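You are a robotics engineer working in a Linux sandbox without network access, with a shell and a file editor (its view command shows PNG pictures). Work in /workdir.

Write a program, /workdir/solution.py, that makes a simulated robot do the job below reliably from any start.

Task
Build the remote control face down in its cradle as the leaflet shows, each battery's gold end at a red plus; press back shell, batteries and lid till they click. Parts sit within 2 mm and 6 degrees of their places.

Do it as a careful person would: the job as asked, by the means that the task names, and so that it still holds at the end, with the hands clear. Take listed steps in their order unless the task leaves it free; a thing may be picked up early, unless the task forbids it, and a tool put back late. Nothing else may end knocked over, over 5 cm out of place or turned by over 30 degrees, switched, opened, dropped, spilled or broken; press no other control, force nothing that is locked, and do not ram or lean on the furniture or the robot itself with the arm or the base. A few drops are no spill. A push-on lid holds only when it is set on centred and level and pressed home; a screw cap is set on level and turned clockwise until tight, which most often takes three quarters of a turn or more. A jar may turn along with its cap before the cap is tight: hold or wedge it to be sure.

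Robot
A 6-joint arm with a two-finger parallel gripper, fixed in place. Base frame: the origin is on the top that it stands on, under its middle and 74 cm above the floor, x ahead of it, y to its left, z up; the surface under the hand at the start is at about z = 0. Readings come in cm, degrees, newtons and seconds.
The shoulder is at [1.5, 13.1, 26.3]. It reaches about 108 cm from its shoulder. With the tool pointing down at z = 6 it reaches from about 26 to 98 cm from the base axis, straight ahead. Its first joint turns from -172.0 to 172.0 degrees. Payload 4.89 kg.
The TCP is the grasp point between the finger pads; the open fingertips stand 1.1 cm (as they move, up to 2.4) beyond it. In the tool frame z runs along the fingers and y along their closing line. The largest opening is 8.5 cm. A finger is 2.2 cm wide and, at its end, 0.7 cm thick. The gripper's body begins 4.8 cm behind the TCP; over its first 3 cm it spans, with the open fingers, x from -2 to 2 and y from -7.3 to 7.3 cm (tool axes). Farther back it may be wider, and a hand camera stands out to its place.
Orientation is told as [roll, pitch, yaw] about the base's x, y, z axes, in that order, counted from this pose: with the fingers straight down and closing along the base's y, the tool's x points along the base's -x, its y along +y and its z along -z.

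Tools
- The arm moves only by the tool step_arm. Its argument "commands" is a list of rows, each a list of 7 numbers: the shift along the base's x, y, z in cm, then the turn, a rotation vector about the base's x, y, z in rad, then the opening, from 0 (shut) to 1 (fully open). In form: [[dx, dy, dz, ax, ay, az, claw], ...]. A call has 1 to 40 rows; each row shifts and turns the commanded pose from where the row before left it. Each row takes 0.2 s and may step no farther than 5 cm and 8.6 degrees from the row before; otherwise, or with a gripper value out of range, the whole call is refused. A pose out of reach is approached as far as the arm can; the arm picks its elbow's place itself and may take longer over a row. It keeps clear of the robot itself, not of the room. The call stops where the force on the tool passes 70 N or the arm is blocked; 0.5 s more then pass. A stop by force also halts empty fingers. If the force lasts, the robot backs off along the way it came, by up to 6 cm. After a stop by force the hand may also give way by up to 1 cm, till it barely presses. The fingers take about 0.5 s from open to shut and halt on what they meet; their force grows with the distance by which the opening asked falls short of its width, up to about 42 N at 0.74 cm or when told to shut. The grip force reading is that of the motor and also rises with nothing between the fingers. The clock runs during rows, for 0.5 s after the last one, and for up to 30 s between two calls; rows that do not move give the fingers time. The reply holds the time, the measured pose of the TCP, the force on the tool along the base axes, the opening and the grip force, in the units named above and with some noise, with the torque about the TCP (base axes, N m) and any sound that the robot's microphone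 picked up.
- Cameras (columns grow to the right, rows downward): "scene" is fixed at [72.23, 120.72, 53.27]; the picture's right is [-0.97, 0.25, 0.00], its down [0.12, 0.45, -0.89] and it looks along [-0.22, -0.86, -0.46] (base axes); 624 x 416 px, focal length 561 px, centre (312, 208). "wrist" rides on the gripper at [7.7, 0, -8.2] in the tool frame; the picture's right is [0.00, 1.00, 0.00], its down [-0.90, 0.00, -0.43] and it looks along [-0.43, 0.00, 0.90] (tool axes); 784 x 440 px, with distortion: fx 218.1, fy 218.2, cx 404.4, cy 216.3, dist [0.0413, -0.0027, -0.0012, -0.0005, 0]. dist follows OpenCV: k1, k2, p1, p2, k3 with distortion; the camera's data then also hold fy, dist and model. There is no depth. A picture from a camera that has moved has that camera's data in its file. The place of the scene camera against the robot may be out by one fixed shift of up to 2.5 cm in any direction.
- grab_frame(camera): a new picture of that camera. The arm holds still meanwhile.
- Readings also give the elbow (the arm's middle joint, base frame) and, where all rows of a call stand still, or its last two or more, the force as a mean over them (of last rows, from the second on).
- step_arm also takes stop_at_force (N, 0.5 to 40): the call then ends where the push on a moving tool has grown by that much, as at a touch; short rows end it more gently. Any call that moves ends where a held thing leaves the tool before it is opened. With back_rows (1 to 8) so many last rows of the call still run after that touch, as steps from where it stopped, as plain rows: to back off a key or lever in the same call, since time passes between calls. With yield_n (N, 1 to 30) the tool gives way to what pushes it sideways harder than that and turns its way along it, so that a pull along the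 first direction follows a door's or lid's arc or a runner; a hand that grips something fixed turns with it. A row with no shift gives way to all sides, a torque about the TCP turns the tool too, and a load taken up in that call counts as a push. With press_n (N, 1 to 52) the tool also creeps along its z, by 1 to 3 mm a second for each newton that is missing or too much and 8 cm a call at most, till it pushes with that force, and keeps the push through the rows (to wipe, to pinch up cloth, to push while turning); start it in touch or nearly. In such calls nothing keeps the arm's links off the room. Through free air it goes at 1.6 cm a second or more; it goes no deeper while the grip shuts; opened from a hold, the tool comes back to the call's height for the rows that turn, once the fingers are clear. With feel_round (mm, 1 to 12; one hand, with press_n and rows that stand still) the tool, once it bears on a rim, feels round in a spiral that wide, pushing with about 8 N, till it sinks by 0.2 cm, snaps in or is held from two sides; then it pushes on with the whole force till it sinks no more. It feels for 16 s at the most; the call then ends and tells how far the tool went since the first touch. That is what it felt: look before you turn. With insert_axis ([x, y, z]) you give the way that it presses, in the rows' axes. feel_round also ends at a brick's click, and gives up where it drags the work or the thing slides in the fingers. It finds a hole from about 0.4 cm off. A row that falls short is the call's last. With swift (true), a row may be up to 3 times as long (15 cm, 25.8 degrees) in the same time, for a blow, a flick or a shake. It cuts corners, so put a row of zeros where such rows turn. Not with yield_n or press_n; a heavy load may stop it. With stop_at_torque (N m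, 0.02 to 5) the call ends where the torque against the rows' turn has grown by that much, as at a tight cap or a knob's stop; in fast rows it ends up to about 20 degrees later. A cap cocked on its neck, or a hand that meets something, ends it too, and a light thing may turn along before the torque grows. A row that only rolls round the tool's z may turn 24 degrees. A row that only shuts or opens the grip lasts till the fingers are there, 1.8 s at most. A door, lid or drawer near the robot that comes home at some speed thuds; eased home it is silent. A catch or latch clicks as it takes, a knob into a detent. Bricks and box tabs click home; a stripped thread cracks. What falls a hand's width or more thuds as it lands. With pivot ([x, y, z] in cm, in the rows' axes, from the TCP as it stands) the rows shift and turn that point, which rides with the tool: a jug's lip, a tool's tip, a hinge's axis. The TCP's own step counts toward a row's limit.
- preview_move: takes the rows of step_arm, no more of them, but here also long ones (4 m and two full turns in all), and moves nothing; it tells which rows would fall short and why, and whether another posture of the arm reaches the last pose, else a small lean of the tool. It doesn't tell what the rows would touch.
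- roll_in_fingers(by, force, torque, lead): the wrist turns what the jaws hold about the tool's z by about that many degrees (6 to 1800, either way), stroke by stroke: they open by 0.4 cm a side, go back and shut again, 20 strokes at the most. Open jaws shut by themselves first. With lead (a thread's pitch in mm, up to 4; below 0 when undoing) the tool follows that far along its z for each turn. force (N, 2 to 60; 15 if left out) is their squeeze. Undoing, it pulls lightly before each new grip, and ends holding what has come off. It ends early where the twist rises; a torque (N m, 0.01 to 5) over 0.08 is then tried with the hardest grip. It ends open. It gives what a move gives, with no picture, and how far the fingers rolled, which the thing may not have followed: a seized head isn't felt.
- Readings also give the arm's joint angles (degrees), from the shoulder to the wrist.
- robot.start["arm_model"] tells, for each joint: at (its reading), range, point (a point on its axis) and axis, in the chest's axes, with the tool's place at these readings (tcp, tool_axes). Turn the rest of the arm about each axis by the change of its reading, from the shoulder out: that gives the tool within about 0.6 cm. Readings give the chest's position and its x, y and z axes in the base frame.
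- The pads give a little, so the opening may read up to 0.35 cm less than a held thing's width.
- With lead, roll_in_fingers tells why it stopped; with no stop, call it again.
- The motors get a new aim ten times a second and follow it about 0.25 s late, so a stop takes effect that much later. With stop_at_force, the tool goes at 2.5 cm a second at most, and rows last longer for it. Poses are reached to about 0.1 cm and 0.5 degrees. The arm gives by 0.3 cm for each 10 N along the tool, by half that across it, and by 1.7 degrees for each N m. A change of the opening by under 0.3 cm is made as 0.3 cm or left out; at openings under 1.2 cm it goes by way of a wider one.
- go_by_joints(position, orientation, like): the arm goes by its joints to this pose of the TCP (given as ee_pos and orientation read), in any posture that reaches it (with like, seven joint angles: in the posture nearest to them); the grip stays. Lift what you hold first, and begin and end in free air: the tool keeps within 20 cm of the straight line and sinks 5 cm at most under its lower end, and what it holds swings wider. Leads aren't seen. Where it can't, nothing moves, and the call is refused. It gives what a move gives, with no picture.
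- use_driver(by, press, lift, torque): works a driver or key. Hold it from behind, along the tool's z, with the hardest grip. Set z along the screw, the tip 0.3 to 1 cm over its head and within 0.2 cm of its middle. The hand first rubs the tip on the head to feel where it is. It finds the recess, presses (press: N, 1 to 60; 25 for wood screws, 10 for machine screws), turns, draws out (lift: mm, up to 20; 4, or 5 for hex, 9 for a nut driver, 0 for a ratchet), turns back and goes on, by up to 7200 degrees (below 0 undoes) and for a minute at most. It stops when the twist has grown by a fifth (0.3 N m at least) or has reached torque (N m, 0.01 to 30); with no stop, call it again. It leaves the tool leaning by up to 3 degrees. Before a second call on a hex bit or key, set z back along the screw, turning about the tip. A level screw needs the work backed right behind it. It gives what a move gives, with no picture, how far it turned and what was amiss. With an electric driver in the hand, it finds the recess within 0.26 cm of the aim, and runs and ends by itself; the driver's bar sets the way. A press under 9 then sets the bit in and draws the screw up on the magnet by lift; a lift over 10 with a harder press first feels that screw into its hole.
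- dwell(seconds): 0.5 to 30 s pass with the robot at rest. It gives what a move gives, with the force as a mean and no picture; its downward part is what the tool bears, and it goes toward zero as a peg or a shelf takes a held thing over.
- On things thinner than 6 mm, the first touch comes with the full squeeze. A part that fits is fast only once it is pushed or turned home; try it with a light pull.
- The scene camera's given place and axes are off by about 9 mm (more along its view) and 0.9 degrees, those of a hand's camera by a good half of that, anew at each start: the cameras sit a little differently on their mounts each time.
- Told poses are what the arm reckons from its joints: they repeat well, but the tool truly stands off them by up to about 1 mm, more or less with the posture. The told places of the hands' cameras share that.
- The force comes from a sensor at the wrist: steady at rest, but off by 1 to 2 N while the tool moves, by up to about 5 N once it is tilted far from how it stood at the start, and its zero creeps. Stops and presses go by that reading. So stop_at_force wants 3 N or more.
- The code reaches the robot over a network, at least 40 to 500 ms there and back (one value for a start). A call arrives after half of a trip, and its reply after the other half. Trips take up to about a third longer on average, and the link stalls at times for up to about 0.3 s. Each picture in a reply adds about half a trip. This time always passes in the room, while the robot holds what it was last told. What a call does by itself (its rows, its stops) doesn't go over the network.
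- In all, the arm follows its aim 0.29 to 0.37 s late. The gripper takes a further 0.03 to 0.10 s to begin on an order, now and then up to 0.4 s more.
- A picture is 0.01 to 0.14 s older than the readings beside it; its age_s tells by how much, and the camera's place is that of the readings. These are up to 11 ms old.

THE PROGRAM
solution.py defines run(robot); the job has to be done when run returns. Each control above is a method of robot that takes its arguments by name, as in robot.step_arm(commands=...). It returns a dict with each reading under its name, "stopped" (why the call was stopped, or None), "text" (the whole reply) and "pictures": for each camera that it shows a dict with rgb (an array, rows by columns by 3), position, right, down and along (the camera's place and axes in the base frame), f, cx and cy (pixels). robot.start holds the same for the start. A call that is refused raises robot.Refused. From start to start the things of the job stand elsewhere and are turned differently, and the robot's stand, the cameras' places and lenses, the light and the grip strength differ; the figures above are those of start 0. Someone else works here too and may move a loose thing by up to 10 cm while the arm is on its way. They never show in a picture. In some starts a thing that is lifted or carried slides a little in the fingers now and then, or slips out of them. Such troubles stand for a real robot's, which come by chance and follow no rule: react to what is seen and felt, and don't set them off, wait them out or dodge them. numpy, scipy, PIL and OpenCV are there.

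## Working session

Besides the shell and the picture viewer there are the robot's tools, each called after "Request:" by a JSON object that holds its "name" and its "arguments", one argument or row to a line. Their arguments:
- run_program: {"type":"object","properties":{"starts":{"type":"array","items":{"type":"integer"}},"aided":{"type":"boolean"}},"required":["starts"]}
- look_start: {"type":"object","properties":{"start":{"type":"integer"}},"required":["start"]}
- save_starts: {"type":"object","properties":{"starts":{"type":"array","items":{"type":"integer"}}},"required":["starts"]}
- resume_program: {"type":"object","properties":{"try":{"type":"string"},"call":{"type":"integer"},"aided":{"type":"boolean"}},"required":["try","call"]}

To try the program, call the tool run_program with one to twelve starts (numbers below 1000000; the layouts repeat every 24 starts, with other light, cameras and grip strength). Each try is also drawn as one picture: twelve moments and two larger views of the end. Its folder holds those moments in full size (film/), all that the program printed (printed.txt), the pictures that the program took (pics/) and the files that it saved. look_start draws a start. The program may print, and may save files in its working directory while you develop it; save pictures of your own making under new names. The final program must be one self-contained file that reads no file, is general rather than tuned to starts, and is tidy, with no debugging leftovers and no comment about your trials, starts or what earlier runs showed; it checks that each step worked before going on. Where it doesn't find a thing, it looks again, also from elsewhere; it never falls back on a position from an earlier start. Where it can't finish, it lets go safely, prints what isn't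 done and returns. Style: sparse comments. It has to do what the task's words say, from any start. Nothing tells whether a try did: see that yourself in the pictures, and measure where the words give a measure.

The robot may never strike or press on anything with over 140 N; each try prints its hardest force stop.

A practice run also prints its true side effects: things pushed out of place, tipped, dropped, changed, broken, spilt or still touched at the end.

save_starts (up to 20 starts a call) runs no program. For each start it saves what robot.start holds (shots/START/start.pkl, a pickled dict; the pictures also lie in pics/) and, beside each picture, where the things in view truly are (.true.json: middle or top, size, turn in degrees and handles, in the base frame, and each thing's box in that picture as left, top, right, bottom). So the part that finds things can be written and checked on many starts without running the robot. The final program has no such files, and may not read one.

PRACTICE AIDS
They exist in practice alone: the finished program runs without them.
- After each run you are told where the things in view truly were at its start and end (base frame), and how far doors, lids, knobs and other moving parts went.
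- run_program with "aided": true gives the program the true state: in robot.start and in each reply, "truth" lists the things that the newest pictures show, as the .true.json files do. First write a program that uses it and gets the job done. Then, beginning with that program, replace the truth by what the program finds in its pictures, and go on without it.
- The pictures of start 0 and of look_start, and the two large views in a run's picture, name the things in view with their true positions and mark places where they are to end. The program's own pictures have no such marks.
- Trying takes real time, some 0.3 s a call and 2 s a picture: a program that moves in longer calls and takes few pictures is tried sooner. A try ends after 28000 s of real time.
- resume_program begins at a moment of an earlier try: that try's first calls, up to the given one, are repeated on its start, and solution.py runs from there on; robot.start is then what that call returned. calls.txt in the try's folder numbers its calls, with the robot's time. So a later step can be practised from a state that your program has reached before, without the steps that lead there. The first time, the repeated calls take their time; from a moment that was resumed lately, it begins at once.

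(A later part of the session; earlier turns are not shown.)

```bash
cd /workdir; wc -l src/*.py; ls
```

```text
   67 src/a_base.py
   99 src/b_shape.py
  101 src/c_parts.py
  185 src/d_fit.py
   21 src/dev_log.py
  150 src/e_arm.py
  101 src/f_world.py
  176 src/g_find.py
   60 src/h_station.py
  128 src/i_survey.py
   76 src/j_grips.py
  227 src/k_hands.py
  128 src/l_job.py
 1519 total
dev
pics
runs
shots
solution.py
src
start0
tmp
```

```bash
cd /workdir/src; cat a_base.py b_shape.py c_parts.py
```

```text
"""Builds the remote control in its cradle. Lengths in cm, poses as 4x4 matrices."""
from functools import cache

import cv2
import numpy as np
from scipy.spatial.transform import Rotation
from dev_log import log, snap, checkpoint  # dev

UP = np.array([0.0, 0.0, 1.0])


def turn(axis, degrees):
    return Rotation.from_euler(axis, degrees, degrees=True).as_matrix()


def pose(p=(0, 0, 0), R=np.eye(3)):
    T = np.eye(4)
    T[:3, :3], T[:3, 3] = R, p
    return T


def flat(x, y, z, yaw=0.0):
    return pose((x, y, z), turn('z', yaw))


def inv(T):
    return pose(-T[:3, :3].T @ T[:3, 3], T[:3, :3].T)


def apply(T, points):
    return np.asarray(points, float) @ T[:3, :3].T + T[:3, 3]


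def nudged(T, twist):
    """T after a small shift and turn given in its own axes."""
    return T @ pose(twist[:3], Rotation.from_rotvec(twist[3:]).as_matrix())


def twist_of(T):
    return np.r_[T[:3, 3], Rotation.from_matrix(T[:3, :3]).as_rotvec()]


def adjoint(T):
    R, p = T[:3, :3], T[:3, 3]
    return np.block([[R, np.cross(p, R.T).T], [np.zeros((3, 3)), R]])


def yaw_of(T):
    return np.degrees(np.arctan2(T[1, 0] - T[0, 1], T[0, 0] + T[1, 1]))


def tilt_of(T):
    return np.degrees(np.arccos(np.clip(T[2, 2], -1, 1)))


def gap(A, B):
    """Distance and angle between two poses."""
    t = twist_of(inv(A) @ B)
    return np.linalg.norm(t[:3]), np.degrees(np.linalg.norm(t[3:]))


def wrap(degrees):
    return (degrees + 180) % 360 - 180


def unit(v):
    return np.asarray(v, float) / np.linalg.norm(v)
from a_base import *  # dev


# ---------------------------------------------------------------- shapes

def rect(w, h, x=0.0, y=0.0, r=0.0):
    if not r:
        return np.array([(-w, -h), (w, -h), (w, h), (-w, h)]) / 2 + (x, y)
    a = np.radians((np.arange(4)[:, None] * 90 + np.linspace(180, 270, 5)).ravel())
    return np.repeat(rect(w - 2 * r, h - 2 * r, x, y), 5, 0) + r * np.c_[np.cos(a), np.sin(a)]


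def disc(r, x=0.0, y=0.0, n=16):
    a = np.arange(n) * 2 * np.pi / n
    return r * np.c_[np.cos(a), np.sin(a)] + (x, y)


class Shape:
    """A body as flat faces; faces that look alike share a tone, and each tone has a paint."""

    def __init__(self):
        self.faces, self.paints = [], []

    def tone(self, paint):
        self.paints.append(paint)
        return len(self.paints) - 1

    def face(self, loops, tone, T):
        self.faces.append(([apply(T, loop) for loop in loops], tone))

    def prism(self, ring, z0, z1, paint, holes=(), top=None, T=np.eye(4)):
        lower = [np.c_[q, np.full(len(q), z0)] for q in [ring] + [h[::-1] for h in holes]]
        upper = [np.c_[q, np.full(len(q), z1)] for q in [ring if top is None else top] + [h[::-1] for h in holes]]
        self.face(upper, self.tone(paint), T)
        self.face([q[::-1] for q in lower], self.tone(paint), T)
        for a, b in zip(lower, upper):
            for i in range(len(a)):
                if i == 0 or unit(a[i] - a[i - 1]) @ unit(a[i - 1] - a[i - 2]) < 0.8:
                    tone = self.tone(paint)
                self.face([[a[i - 1], a[i], b[i], b[i - 1]]], tone, T)
        return self

    def box(self, w, h, x, y, z0, z1, paint, bevel=0.0):
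        self.prism(rect(w, h, x, y), z0, z1 - bevel, paint)
        if bevel:
            self.prism(rect(w, h, x, y), z1 - bevel, z1, paint, top=rect(w - 2 * bevel, h - 2 * bevel, x, y))
        return self

    def mark(self, ring, z, paint):
        self.face([np.c_[ring, np.full(len(ring), z + 0.003)]], self.tone(paint), np.eye(4))
        return self

    def done(self, lead=None):
        """lead: the paint that gives the body away."""
        self.lead = lead or self.paints[0]
        loops = [(i, q) for i, (qs, _) in enumerate(self.faces) for q in qs]
        self.a = np.vstack([q for _, q in loops])
        self.b = np.vstack([np.roll(q, -1, 0) for _, q in loops])
        self.owner = np.concatenate([np.full(len(q), i) for i, q in loops])
        self.normal = np.array([unit(np.cross(qs[0], np.roll(qs[0], -1, 0)).sum(0)) for qs, _ in self.faces])
        self.anchor = np.array([qs[0][0] for qs, _ in self.faces])
        self.tones = np.array([t for _, t in self.faces])
        self.low, self.high = self.a.min(0), self.a.max(0)
        self.corners = np.array([(x, y, z) for x in (0, 1) for y in (0, 1) for z in (0, 1)]) \
            * (self.high - self.low) + self.low
        self.middle = (self.low + self.high) / 2
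        return self


def spread(first, count):
    """Runs of consecutive integers, and the run that each belongs to."""
    run = np.repeat(np.arange(len(count)), count)
    return np.arange(len(run)) + (first - np.cumsum(count) + count)[run], run


def render(bodies, f, centre, size):
    """Tone (0 for none, counted on through the bodies) and nearness per pixel for (shape, pose in the lens) pairs."""
    w, h = size
    best, base = np.zeros(w * h, np.int64), 1
    for shape, T in bodies:
        a, b, n = apply(T, shape.a), apply(T, shape.b), shape.normal @ T[:3, :3].T
        d = (n * apply(T, shape.anchor)).sum(1)
        shown = (d < -1e-6) & (np.bincount(shape.owner, a[:, 2] < 0.5) == 0)
        keep = shown[shape.owner]
        a, b, face = f * a[keep, :2] / a[keep, 2:] + centre, f * b[keep, :2] / b[keep, 2:] + centre, shape.owner[keep]
        rows = np.clip(np.ceil(np.sort(np.c_[a[:, 1], b[:, 1]])), 0, h).astype(int)
        y, e = spread(rows[:, 0], rows[:, 1] - rows[:, 0])
        x = a[e, 0] + (y - a[e, 1]) * (b[e, 0] - a[e, 0]) / (b[e, 1] - a[e, 1])
        x = np.clip(np.ceil(x), 0, w).astype(int)
        order = np.argsort((face[e] * h + y) * (w + 1) + x)
        x, y, face = x[order].reshape(-1, 2), y[order][::2], face[e][order][::2]
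        plane = n[face] / d[face, None] * 2.0 ** 30
        start = (plane[:, 1] * (y - centre[1]) - plane[:, 0] * centre[0]) / f + plane[:, 2]
        x, s = spread(x[:, 0], x[:, 1] - x[:, 0])
        near = (start[s] + (plane[:, 0] / f)[s] * x).astype(np.int64)
        np.maximum.at(best, (y * w)[s] + x, near << 14 | (shape.tones[face] + base)[s])
        base += len(shape.paints)
    best = best.reshape(h, w)
    return best & 16383, (best >> 14).astype(np.float32) / 2.0 ** 30
from b_shape import *  # dev


# ---------------------------------------------------------------- the things of the job
# Each stands on z = 0 the way up that it is built in, with y towards the remote's display end.

PITCH = np.array([1.767, 1.955])
CAP, FLANGE, PAD = 0.48, 0.55, 0.8
BAY = -4.477
SIDES = (-1, 1)
ALONG_Y = pose(R=turn('x', -90))


def cradle_shape():
    s = Shape().box(8.25, 19.35, 0, 0, 0, 1.2, 'slate')
    s.mark(np.array([(-0.4, -1.11), (0.4, -1.11), (0.4, -0.13), (1.12, -0.13), (0, 1.1), (-1.12, -0.13),
                     (-0.4, -0.13)]), 1.2, 'yellow')
    for k in SIDES:
        s.box(5.35, 4.87, 0, k * 5.52, 1.2, 1.6, 'slate').box(3.18, 0.84, 0, k * 8.55, 1.2, 2.17, 'slate', 0.24)
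        for j in SIDES:
            s.box(0.8, 2.0, j * 3.18, k * 6.1, 1.2, 2.17, 'slate', 0.24)
            s.prism(disc(0.33, j * 3.19, k * 8.79), 1.2, 1.32, 'steel')
    return s.done()


def front_shape():
    outer, inner = rect(5.46, 16.2, r=0.8), rect(5.06, 15.8, r=0.6)
    holes = [rect(1.43, 1.33, *(PITCH * (i, j))) for i in (-1, 0, 1) for j in (-1, 0, 1)]
    s = Shape().prism(outer, 0, 0.2, 'white', holes + [rect(3.6, 3.2, 0, 5.0)])
    s.prism(np.vstack([[(-1.14, 8.1)], np.roll(outer, 5, 0), [(1.14, 8.1), (1.14, 7.9)], np.roll(inner, 5, 0)[::-1],
                       [(-1.14, 7.9)]]), 0.2, 0.94, 'white')
    for k in SIDES:
        s.prism(disc(0.28, k * 1.8, -3.25), 0.2, 0.65, 'white')
        s.prism(disc(0.16, k * 1.8, -3.25), 0.65, 1.25, 'white', top=disc(0.1, k * 1.8, -3.25))
        s.box(0.27, 2.37, k * 2.366, 5.0, 0.2, 0.52, 'white', 0.08)
        s.box(0.79, 0.34, k * 1.91, 7.23, 0.2, 0.63, 'white', 0.08)
        s.box(0.32, 0.3, k * 1.325, 7.477, 0.2, 0.64, 'white', 0.08)
    return s.box(4.0, 0.06, 0, 2.92, 0.2, 0.3, 'white').done()


def keys_shape(spots, outline, paint):
    s = Shape().prism(np.array(outline), CAP, FLANGE, paint)
    for x, y in PITCH * spots:
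        s.prism(rect(1.08, 1.0, x, y), 0, 0.1, paint, top=rect(1.28, 1.2, x, y)).box(1.28, 1.2, x, y, 0.1, CAP, paint)
        s.box(1.05, 1.22, x, y, FLANGE, PAD, paint).mark(disc(0.245, x, y), PAD, 'black')
    return s.done()


def board_shape():
    s = Shape().prism(rect(4.59, 10.85, r=0.15), 0, 0.13, 'green', [disc(0.21, k * 1.8, -5.04) for k in SIDES])
    s.prism(disc(0.59, 0, -0.39), 0.13, 1.06, 'black').box(1.4, 1.4, 0, 1.81, 0.13, 0.29, 'black')
    s.prism(disc(0.25, -1.5, -2.59), 0.13, 0.85, 'navy')
    return s.prism(disc(0.25, 0, -0.38), 4.68, 5.54, 'grey', T=ALONG_Y).done()


def back_shape():
    outer = rect(5.48, 16.18, r=0.78)
    s = Shape().prism(outer, 1.42, 1.6, 'white', [rect(3.17, 5.52, 0, BAY)])
    s.prism(outer, 0.36, 1.42, 'white', [rect(2.55, 4.86, 0, BAY)]).prism(outer, 0.25, 0.36, 'white')
    s.prism(rect(4.96, 15.7, r=0.55), 0, 0.25, 'white').box(0.25, 3.4, 0, BAY, 0.36, 0.85, 'white')
    arm = np.array([(0.08, 0.08), (0.08, 0.34), (-0.08, 0.34)])
    plus = np.vstack([arm @ turn('z', a)[:2, :2].T for a in (0, 90, 180, 270)])
    for k in SIDES:
        s.mark(plus + (k * 0.71, BAY + k * 1.45), 0.36, 'red')
        s.mark(rect(0.68, 0.16, -k * 0.71, BAY + k * 1.45), 0.36, 'black')
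    return s.done()


def battery_shape():
    s = Shape().prism(disc(0.51), -2.145, 0.99, 'black', T=ALONG_Y).prism(disc(0.51), 0.99, 2.07, 'gold', T=ALONG_Y)
    return s.prism(disc(0.15), 2.07, 2.24, 'steel', T=ALONG_Y).done('gold')


def tray_shape(blocks):
    s = Shape().box(18.4, 20.0, 0, 0, 0, 0.8, 'wood')
    for w, h, x, y, top in blocks:
        s.box(w, h, x, y, 0.8, top, 'wood')
    return s.done()


CRADLE, FRONT, BOARD, BACK, BATTERY = cradle_shape(), front_shape(), board_shape(), back_shape(), battery_shape()
FRAME = Shape().prism(rect(4.36, 4.0), 0, 0.12, 'black', [rect(3.55, 3.07)]) \
    .prism(rect(4.36, 4.0), 0.12, 0.4, 'black', [rect(3.96, 3.6)]).done()
DISPLAY = Shape().box(3.87, 3.48, 0, 0, 0, 0.13, 'grey').box(3.87, 2.87, 0, 0.305, 0.13, 0.27, 'white') \
    .box(3.58, 0.5, 0, -1.43, 0.13, 0.27, 'pink').done('white')
ROCKER = keys_shape([(0, -0.5), (0, 0.5)], rect(1.44, 3.7), 'navy')
POWER = keys_shape([(0, 0)], rect(1.44, 1.7), 'orange')
MAT = keys_shape([(0, 1), (0, 0), (1, 0), (-1, -1), (0, -1), (1, -1)],
                 [(-2.487, -2.8), (2.487, -2.8), (2.487, 0.96), (0.92, 0.96), (0.92, 2.8), (-0.92, 2.8),
                  (-0.92, -1.02), (-2.487, -1.02)], 'grey')
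WINDOW = Shape().box(2.19, 0.78, 0, 0, 0, 1.15, 'ruby').box(2.88, 0.21, 0, 0.05, 0.01, 0.54, 'ruby').done()
LID = Shape().box(3.08, 5.42, 0, 0, 0, 0.15, 'white') \
    .mark(np.array([(0, 0.12), (0.5, 1.08), (-0.5, 1.08)]), 0.15, 'slate').done()
TRAYS = (tray_shape([(0.36, 0.46, x, y, 1.15) for x in (2.31, 3.33, 6.73, 7.74) for y in (0.42, -2.4)]),
         tray_shape([(3.0, 0.6, 4.6, y, 1.62) for y in (4.84, -5.27)]))
FILTER = Shape().box(5.0, 16.8, 0, 0, 0, 1.6, 'black').done()
SLOPE = 60.0
LEAFLET = Shape()
for row in range(6):
    LEAFLET.prism(rect(42, 5.1, 0, 5.1 * row + 2.55), -0.1, 0, 'print', T=pose(R=turn('x', SLOPE)))
LEAFLET.done()
```

```bash
cd /workdir/src; cat d_fit.py e_arm.py f_world.py
```

```text
from c_parts import *  # dev


# ---------------------------------------------------------------- fitting shapes to pictures

def blur(image, sigma):
    return cv2.GaussianBlur(image, (0, 0), sigma, borderType=cv2.BORDER_REPLICATE)


def total(image):
    return image[..., 0] + image[..., 1] + image[..., 2]


class Eye:
    """The hand camera's lens, and the correction of its told place."""

    def __init__(self, picture):
        self.f = np.array([picture['f'], picture.get('fy', picture['f'])])
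        self.centre = np.array([picture['cx'], picture['cy']])
        self.dist = picture.get('dist', np.zeros(5))
        self.fix = np.eye(4)
        self.softness = 0.9
        self.table = None

    def pixels(self, x, y):
        k1, k2, p1, p2, k3 = (float(k) for k in self.dist)
        r = np.minimum(x * x + y * y, 9)
        g = 1 + r * (k1 + r * (k2 + r * k3))
        return (self.centre[0] + self.f[0] * (x * g + 2 * p1 * x * y + p2 * (r + 2 * x * x)),
                self.centre[1] + self.f[1] * (y * g + p1 * (r + 2 * y * y) + 2 * p2 * x * y))


class View:
    """A picture, with what of the hand stands in it."""

    def __init__(self, eye, picture, tool=None, hand=()):
        self.eye, self.rgb, self.tool, self.hand, self.cover = eye, picture['rgb'], tool, list(hand), None
        axes = np.c_[picture['right'], picture['down'], picture['along']]
        self.told = pose(picture['position'], Rotation.from_matrix(axes).as_matrix())

    @property
    def lens(self):
        return self.told @ self.eye.fix

    def project(self, points):
        q = apply(inv(self.lens), points)
        z = np.maximum(q[..., 2], 1e-3)
        return self.eye.pixels(q[..., 0] / z, q[..., 1] / z)

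    def clear_of_hand(self, points):
        if self.cover is None:
            hand = [(s, inv(self.lens) @ T) for s, T in self.hand]
            self.cover = render(hand, 100.0, np.array([200.0, 110.0]), (400, 220))[0] > 0
        q = apply(inv(self.lens), points)
        q = np.clip(100 * q[..., :2] / np.maximum(q[..., 2:], 1e-3) + (200.5, 110.5), 0, (399, 219)).astype(int)
        return ~self.cover[q[..., 1], q[..., 0]]

    def sample(self, u, v, soften=0.0):
        image = self.rgb.astype(np.float32)
        u, v = u.astype(np.float32), v.astype(np.float32)
        h, w = image.shape[:2]
        return (cv2.remap(blur(image, soften) if soften else image, u, v, cv2.INTER_CUBIC, None, cv2.BORDER_REPLICATE),
                (u > 1) & (v > 1) & (u < w - 2) & (v < h - 2))


class Patch:
    """The undistorted part of a view round some points, at a given zoom."""

    def __init__(self, view, points, zoom, margin=14):
        eye = view.eye
        self.view, self.f = view, eye.f[0] * zoom
        q = apply(inv(view.lens), points)
        q = np.clip(q[:, :2] / np.maximum(q[:, 2:], 0.5), (-1.8, -1.0), (1.7, 1.0)) * self.f
        self.centre = margin - q.min(0)
        self.size = tuple(int(n) for n in np.ptp(q, axis=0) + 2 * margin)
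        self.x, self.y = np.meshgrid(*[(np.arange(n) - c) / self.f for n, c in zip(self.size, self.centre)])
        soften = max(0.5, 0.9 / zoom)
        self.sigma = zoom * np.hypot(soften, eye.softness)
        self.image, self.valid = view.sample(*eye.pixels(self.x, self.y), soften)
        if view.hand:
            self.valid &= self.draw(view.hand)[0] == 0
        self.reach = np.ones((2 * int(1.7 * self.sigma) + 1,) * 2, np.uint8)
        self.inner = cv2.erode(self.valid.astype(np.uint8), self.reach) > 0

    def draw(self, bodies):
        back = inv(self.view.lens)
        return render([(s, back @ T) for s, T in bodies], self.f, self.centre, self.size)

    def colours(self, tone):
        """The colour that each tone has, locally, in the picture."""
        h, w = tone.shape
        cell = int(3 * self.sigma) + 1
        rows, columns = h // cell + 1, w // cell + 1
        rank = np.cumsum(np.bincount(tone.ravel()) > 0) - 1
        count = rank[-1] + 1
        key = ((rank[tone] * rows + (np.arange(h) // cell)[:, None]) * columns + np.arange(w) // cell).ravel()
        edge = np.zeros((h, w), np.float32)
        edge[1:-1, 1:-1] = (tone[1:-1, 2:] != tone[1:-1, :-2]) | (tone[2:, 1:-1] != tone[:-2, 1:-1])
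        weight = self.valid * np.exp(-5 * self.sigma * blur(edge, self.sigma)) + 1e-9

        def local(values):
            sums = np.bincount(key, values.ravel(), count * rows * columns).astype(np.float32)
            sums = sums.reshape(count, rows, columns)
            wide = cv2.sepFilter2D(sums.reshape(-1, columns), -1, np.float32([0.4, 1, 0.4]), np.float32([1]))
            wide = wide.reshape(sums.shape)
            out = wide + 1e-4 * sums.sum((1, 2), keepdims=True)
            out[:, 1:] += 0.4 * wide[:, :-1]
            out[:, :-1] += 0.4 * wide[:, 1:]
            return out.ravel()

        norm = local(weight) + 1e-12
        means = np.stack([local(weight * self.image[..., c]) / norm for c in range(3)], -1)
        return means[key].reshape(h, w, 3)

    def compare(self, bodies):
        """Draws the bodies in the picture's own colours; gives the slopes and weights for moving the first."""
        tone, near = self.draw(bodies)
        mine = (tone > 0) & (tone <= len(bodies[0][0].paints))
        paint = self.colours(tone)
        front = cv2.dilate(near, self.reach)
        own = cv2.dilate(near * mine, self.reach)
        dx, dy = np.zeros_like(paint), np.zeros_like(paint)
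        dx[:, 1:-1] = (paint[:, 2:] - paint[:, :-2]) * (tone[:, 2:] != tone[:, :-2])[..., None]
        dy[1:-1] = (paint[2:] - paint[:-2]) * (tone[2:] != tone[:-2])[..., None]
        dx, dy = blur(dx, self.sigma) / 2, blur(dy, self.sigma) / 2
        steep = total(dx * dx + dy * dy) * self.sigma ** 2
        rest = self.image - blur(paint, self.sigma)
        dx, dy, rest = (q - cv2.blur(q, (2 * int(3 * self.sigma) + 1,) * 2) for q in (dx, dy, rest))
        noise = blur(total(rest * rest), 1.5 * self.sigma)
        weight = 1 / (6 + noise + 0.12 * blur(steep, 1.5 * self.sigma)) / self.sigma ** 2
        use = self.inner & (own > 0) & (own > 0.998 * front) & (steep > 0.3)
        self.tone, self.mine, self.paint = tone, mine, paint
        return use, own[use], dx[use], dy[use], rest[use], weight[use]

    def equations(self, bodies):
        """Normal equations for a small twist of the first body, in the lens's axes."""
        use, near, dx, dy, rest, weight = self.compare(bodies)
        x, y, zero = self.x[use], self.y[use], np.zeros(len(near))
        du = self.f * np.c_[near, zero, -x * near, -x * y, 1 + x * x, -y]
        dv = self.f * np.c_[zero, near, -y * near, -1 - y * y, x * y, x]
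        xx, xy, yy = (weight * total(q) for q in (dx * dx, dx * dy, dy * dy))
        H = du.T @ (xx[:, None] * du + xy[:, None] * dv) + dv.T @ (xy[:, None] * du + yy[:, None] * dv)
        g = du.T @ (weight * total(dx * rest)) + dv.T @ (weight * total(dy * rest))
        return H, -g


def refine(shape, T, views, others=(), zooms=(0.5, 1, 2), slack=(1, 1, 1, 0.5, 0.5, 0.5), prior=None, rounds=5):
    """Moves the shape till its edges lie on those in the views. slack: how far it may stray from prior, own axes."""
    prior = T if prior is None else prior
    hold = np.diag(1 / np.square(slack))
    for zoom in zooms:
        patches = [Patch(v, apply(T, shape.corners), zoom) for v in views]
        for _ in range(rounds):
            H, g = hold.copy(), -hold @ twist_of(inv(prior) @ T)
            for patch in patches:
                A = adjoint(inv(patch.view.lens) @ T)
                h, b = patch.equations([(shape, T), *others])
                H, g = H + A.T @ h @ A, g + A.T @ b
            step = np.linalg.solve(H, g) * 1.3
            moved = nudged(T, step)
            far = np.abs(apply(moved, shape.corners) - apply(T, shape.corners)).max()
            T = moved
            if far < 0.012 / zoom:
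                break
    return T


def calibrate(eye, bodies, views, others=(), zooms=(0.5, 1, 2), rounds=4):
    """Corrects the camera's place on the hand together with the poses of some level (shape, pose) bodies."""
    poses, levels = [T for _, T in bodies], [flat(*T[:3, 3], yaw_of(T)) for _, T in bodies]
    hold = 1 / np.square([0.4, 0.4, 0.7] + [0.012] * 3 + [3, 3, 0.1, 1e-4, 1e-4, 0.3] * len(bodies))
    for zoom in np.repeat(zooms, rounds):
        H = np.diag(hold)
        g = -hold * np.concatenate([twist_of(eye.fix)] + [twist_of(inv(L) @ T) for L, T in zip(levels, poses)])
        placed = [(s, T) for (s, _), T in zip(bodies, poses)]
        for i, (shape, T) in enumerate(placed):
            for view in views:
                patch = Patch(view, apply(T, shape.corners), zoom)
                h, b = patch.equations([placed[i], *placed[:i], *placed[i + 1:], *others])
                J = np.zeros((6, len(g)))
                J[:, :6], J[:, 6 * i + 6:6 * i + 12] = -np.eye(6), adjoint(inv(view.lens) @ T)
                H, g = H + J.T @ h @ J, g + J.T @ b
        step = np.linalg.solve(H, g).reshape(-1, 6) * 1.3
        eye.fix, poses = nudged(eye.fix, step[0]), [nudged(T, d) for T, d in zip(poses, step[1:])]
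    return poses
from d_fit import *  # dev


# ---------------------------------------------------------------- the arm

DOWN = np.diag([-1.0, 1.0, -1.0])
MOUNT = pose((7.7, 0, -8.115), turn('y', -25.47) @ turn('z', 90))
FULL = 8.5


class Trouble(Exception):
    """A step did not work out."""


def tip_of(width):
    """How far the fingertips stand beyond the TCP at an opening."""
    return np.sqrt(5.7 ** 2 - (width / 2 - 0.55) ** 2) - 3.26


def hand_shape(width, spare=0.0, cache={}):
    """Fingers and linkage in the tool's axes, grown by spare."""
    key = round(width, 2), spare
    if key not in cache:
        s, tip, inner = Shape(), tip_of(width), max(width / 2 - spare, 0.001)

        def section(k, half, outer, near=inner):
            return rect(2 * (half + spare), outer + spare - near, 0, k * (near + outer + spare) / 2)

        for k in SIDES:
            s.prism(section(k, 1.1, width / 2 + 1.2), tip - 3.8, tip, 'black', top=section(k, 1.1, width / 2 + 0.68))
            s.prism(section(k, 1.9, width / 2 + 3.1), tip - 6.2, tip - 3.8, 'black',
                    top=section(k, 1.2, width / 2 + 1.5))
        cache[key] = s.box(4 + 2 * spare, width + 6.4 + 2 * spare, 0, 0, -9, tip - 6.2, 'black').done()
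    return cache[key]


def swing_and_yaw(T):
    """A tool's pose as its lean from straight down (a rotation vector) and its turn about itself."""
    axis = np.cross(-UP, T[:3, 2])
    swing = axis / max(np.linalg.norm(axis), 1e-9) * np.arccos(np.clip(-T[2, 2], -1, 1))
    return swing, yaw_of(Rotation.from_rotvec(-swing).as_matrix() @ T[:3, :3] @ DOWN)


def downward(x, y, z, yaw, lean=0.0):
    """The tool pointing down; lean raises the camera's side."""
    return pose((x, y, z), turn('z', yaw) @ DOWN @ turn('y', lean))


def backed(T, by):
    return T @ pose((0, 0, -by))


def raised(T, by):
    return pose(UP * by) @ T


class Arm:
    def __init__(self, robot):
        self.robot, self.reply = robot, robot.start
        model = robot.start['arm_model']
        point, axis = np.array(model['point']), np.array(model['axis'])
        plain = point - np.outer(point @ axis[1], axis[1])
        self.shoulder = point[0] + robot.start['chest position']
        self.side = (point[6] - point[0]) @ axis[1]
        self.links = np.linalg.norm(plain[3] - plain[1]), np.linalg.norm(plain[4] - plain[3])
        self.wrist = np.linalg.norm(plain[6, :2] - plain[5, :2]), point[5, 2] - model['tcp'][2]
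        self.bias = np.zeros(3)
        self.aim, self.opening = self.tool, self.width
        self.eye = Eye(robot.start['pictures']['wrist'])

    @property
    def tool(self):
        return pose(self.reply['ee_pos'] + self.bias, turn('xyz', self.reply['orientation']) @ DOWN)

    @property
    def width(self):
        return self.reply['width']

    @property
    def clicked(self):
        return 'click' in self.reply['text']

    def posture(self, T):
        """First and last joint angle and the wrist's points for a pose, or None where it is out of reach."""
        centre = T[:3, 3] - self.wrist[1] * T[:3, 2]
        x, y, _ = centre - self.shoulder
        if np.hypot(x, y) < 24 or np.hypot(*T[:2, 3]) < 26:
            return None
        first = np.arctan2(y, x) - np.arcsin(self.side / np.hypot(x, y))
        left = np.array([-np.sin(first), np.cos(first), 0])
        inward = unit(np.cross(left, T[:3, 2]))
        bend = centre + self.wrist[0] * inward
        end = bend - self.side * left
        last = np.degrees(np.arctan2(-inward @ T[:3, 1], inward @ T[:3, 0]))
        arm = end - self.shoulder
        if not 14.5 + 0.22 * max(arm[2], 0) < np.linalg.norm(arm) < sum(self.links) - 0.8 or abs(last) > 172:
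            return None
        return np.degrees(first), last, np.array([centre, bend, end, end - 2.5 * left])

    def line(self, A, B, pace=4.5):
        """Poses from A to B, turning the way round that the last joint allows."""
        (s0, y0), (s1, y1) = swing_and_yaw(A), swing_and_yaw(B)
        spin = wrap(y1 - y0)
        a, b = self.posture(A), self.posture(B)
        if a and b:
            spin += 360 * round(((b[0] - b[1]) - (a[0] - a[1]) - spin) / 360)
        angle = abs(spin) + np.degrees(np.linalg.norm(s1 - s0))
        n = int(max(np.linalg.norm(B[:3, 3] - A[:3, 3]) / pace, angle / 8)) + 1
        return [pose(A[:3, 3] + t * (B[:3, 3] - A[:3, 3]),
                     Rotation.from_rotvec(s0 + t * (s1 - s0)).as_matrix() @ turn('z', y0 + t * spin) @ DOWN)
                for t in np.arange(1, n + 1) / n]

    def rows(self, poses):
        return [[float(v) for v in (*(B[:3, 3] - A[:3, 3]), *Rotation.from_matrix(B[:3, :3] @ A[:3, :3].T).as_rotvec(),
                                    np.clip(self.opening / FULL, 0, 1))]
                for A, B in zip([self.aim] + poses, poses)]

    def follow(self, poses, rest=1, **options):
        """Runs through the poses; tells whether the tool arrived unhindered."""
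        rows = self.rows(poses + poses[-1:] * rest)
        for i in range(0, len(rows), 40):
            self.reply = self.robot.step_arm(commands=rows[i:i + 40], **options)
            self.aim = poses[min(i + 39, len(poses) - 1)]
            short = 'short' in self.reply['text'] or gap(self.aim, self.tool)[0] > 2.5
            if self.reply['stopped'] or short:
                self.aim = self.tool
                return False
        if rest and np.linalg.norm(self.reply['ft_force']) < 4:
            self.aim = nudged(self.aim, 0.5 * twist_of(inv(self.aim) @ self.tool))
        return True

    def move(self, *goals, pace=4.5, **options):
        poses = [self.aim]
        for goal in goals:
            poses += self.line(poses[-1], goal, pace)
        return self.follow(poses[1:], **options)

    def grip(self, opening):
        self.opening = opening
        self.follow([self.aim] * 3, rest=0)
        return self.width

    def look(self):
        picture = self.robot.grab_frame(camera='wrist')['pictures']['wrist']
        view = View(self.eye, picture)
        view.tool, view.width = view.told @ inv(MOUNT), self.width
        view.hand = [(hand_shape(self.width, 0.15), view.tool)]
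        change = 0.5 * (view.tool[:3, 3] - self.tool[:3, 3])
        self.bias = self.bias + change
        return view
from e_arm import *  # dev


# ---------------------------------------------------------------- moving about the station

HIGH = 4.5


def hand_balls(width):
    """Centres and radii of balls that cover the hand, in the tool's axes."""
    tip = tip_of(width)
    pairs = [(0, width / 2 + 0.35, tip - 0.9, 1.3), (0, width / 2 + 0.7, tip - 3, 1.4),
             (0, width / 2 + 1.3, tip - 6, 2.2), (0, 4.6, -8.5, 2.6)]
    return np.array([(x, k * y, z, r) for x, y, z, r in pairs for k in SIDES]
                    + [(0, 0, -11, 4.2), (0, 0, -17, 4.2), (-4.4, 0, -11, 2.8), (8.4, 0, -9.8, 2.2)])


class Relief:
    """The heights of all that is known round a spot."""

    def __init__(self, bodies, spot, half=14, scale=10):
        self.spot, self.scale, self.n = spot, scale, int(half * scale)
        far, n = 600.0, self.n
        back = inv(pose((*spot[:2], far), np.diag([1.0, -1, -1])))
        near = render([(s, back @ T) for s, T in bodies], far * scale, np.array([n, n]), (2 * n + 1, 2 * n + 1))[1]
        self.heights, self.grown = np.maximum(far - 1 / np.maximum(near, 0.5 / far), 0), {}

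    def under(self, points, margin=0.1):
        """The greatest height within margin of each point."""
        if margin not in self.grown:
            k = 2 * round(margin * self.scale) + 1
            self.grown[margin] = cv2.dilate(self.heights, cv2.getStructuringElement(cv2.MORPH_ELLIPSE, (k, k)))
        q = np.clip(np.round((points[..., :2] - self.spot[:2]) * (1, -1) * self.scale) + self.n, 0, 2 * self.n).astype(int)
        return self.grown[margin][q[..., 1], q[..., 0]]

    def clearance(self, points, margin=0.1):
        return (points[..., 2] - self.under(points, margin)).min()


class Mover(Arm):
    """The arm, keeping clear of the leaflets and of what lies on the table."""

    def __init__(self, robot):
        super().__init__(robot)
        self.leaflets, self.load = [], np.zeros((0, 4))
        self.home = np.array([55.0, 5.0, 40.0])

    def room(self, T, width=None):
        """Least distance of hand, load and wrist from the leaflets; below 0 also where the pose is out of reach."""
        posture = self.posture(T)
        if not posture:
            return -1.0
        balls = np.vstack([hand_balls(self.opening if width is None else width), self.load])
        points = np.vstack([apply(T, balls[:, :3]), posture[2]])
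        radii = np.r_[balls[:, 3], np.full(len(posture[2]), 5.0)]
        least = min((points[:, 2] - radii)[6:12].min() + 1, posture[2][:, 2].min() - 7)
        for P in self.leaflets:
            q = apply(inv(P @ pose(R=turn('x', SLOPE))), points)
            away = q - np.clip(q, (-22, -5, -14), (22, 30.6, 0))
            least = min(least, (np.linalg.norm(away, axis=1) - radii).min())
        return least

    def lowest(self, T):
        balls = np.vstack([hand_balls(self.opening), self.load])
        return (apply(T, balls[:, :3])[:, 2] - balls[:, 3]).min()

    def travel(self, goal):
        """Goes through free air, by way of home as far as that is needed."""
        for attempt in range(3):
            ends = [self.aim, goal]
            room = min(2.0, *(self.room(T) - 0.05 for T in ends))
            floor = min(HIGH, *(self.lowest(T) - 0.05 for T in ends))
            for share in (0, 0.08, 0.2, 0.4, 0.7, 1)[2 * attempt:]:
                via = [pose(T[:3, 3] + share * (self.home - T[:3, 3]), T[:3, :3]) for T in ends]
                stops = [self.aim, *via, goal] if share else ends
                path = [T for A, B in zip(stops, stops[1:]) for T in self.line(A, B)]
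                if all(self.room(T) > room and self.lowest(T) > floor for T in path):
                    break
            else:
                raise Trouble('no free way for the arm')
            if self.follow(path):
                return
        raise Trouble('the arm did not get to where it was sent')

    def stance(self, place, target, yaw):
        """A free pose of the tool from which the camera, at about that place, sees the target."""
        for shift in (0, 2, 4, 7, 11, 16):
            at = place + shift * unit(self.home - place)
            for spin in (0, 30, -30, 60, -60, 180, 90, -90, 135, -135):
                ahead, _, below = turn('z', -yaw - spin) @ (target - at)
                for tip in (0, -10, 10, -22):
                    T = downward(0, 0, 0, yaw + spin, 9 - np.degrees(np.arctan2(ahead, -below)) + tip)
                    T[:3, 3] = at - T[:3, :3] @ MOUNT[:3, 3]
                    x, _, z = apply(inv(T @ MOUNT), target)
                    if abs(x) < 0.8 * z and T[2, 2] < -0.7 and self.room(T) > 2 and self.lowest(T) > HIGH - 1:
                        return T
        raise Trouble('no place to look from')

    def look_at(self, target, yaw, back=0.0, side=0.0, height=13.5):
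        self.travel(self.stance(target + turn('z', yaw) @ (-back, side, height), target, yaw))
        return self.look()
```

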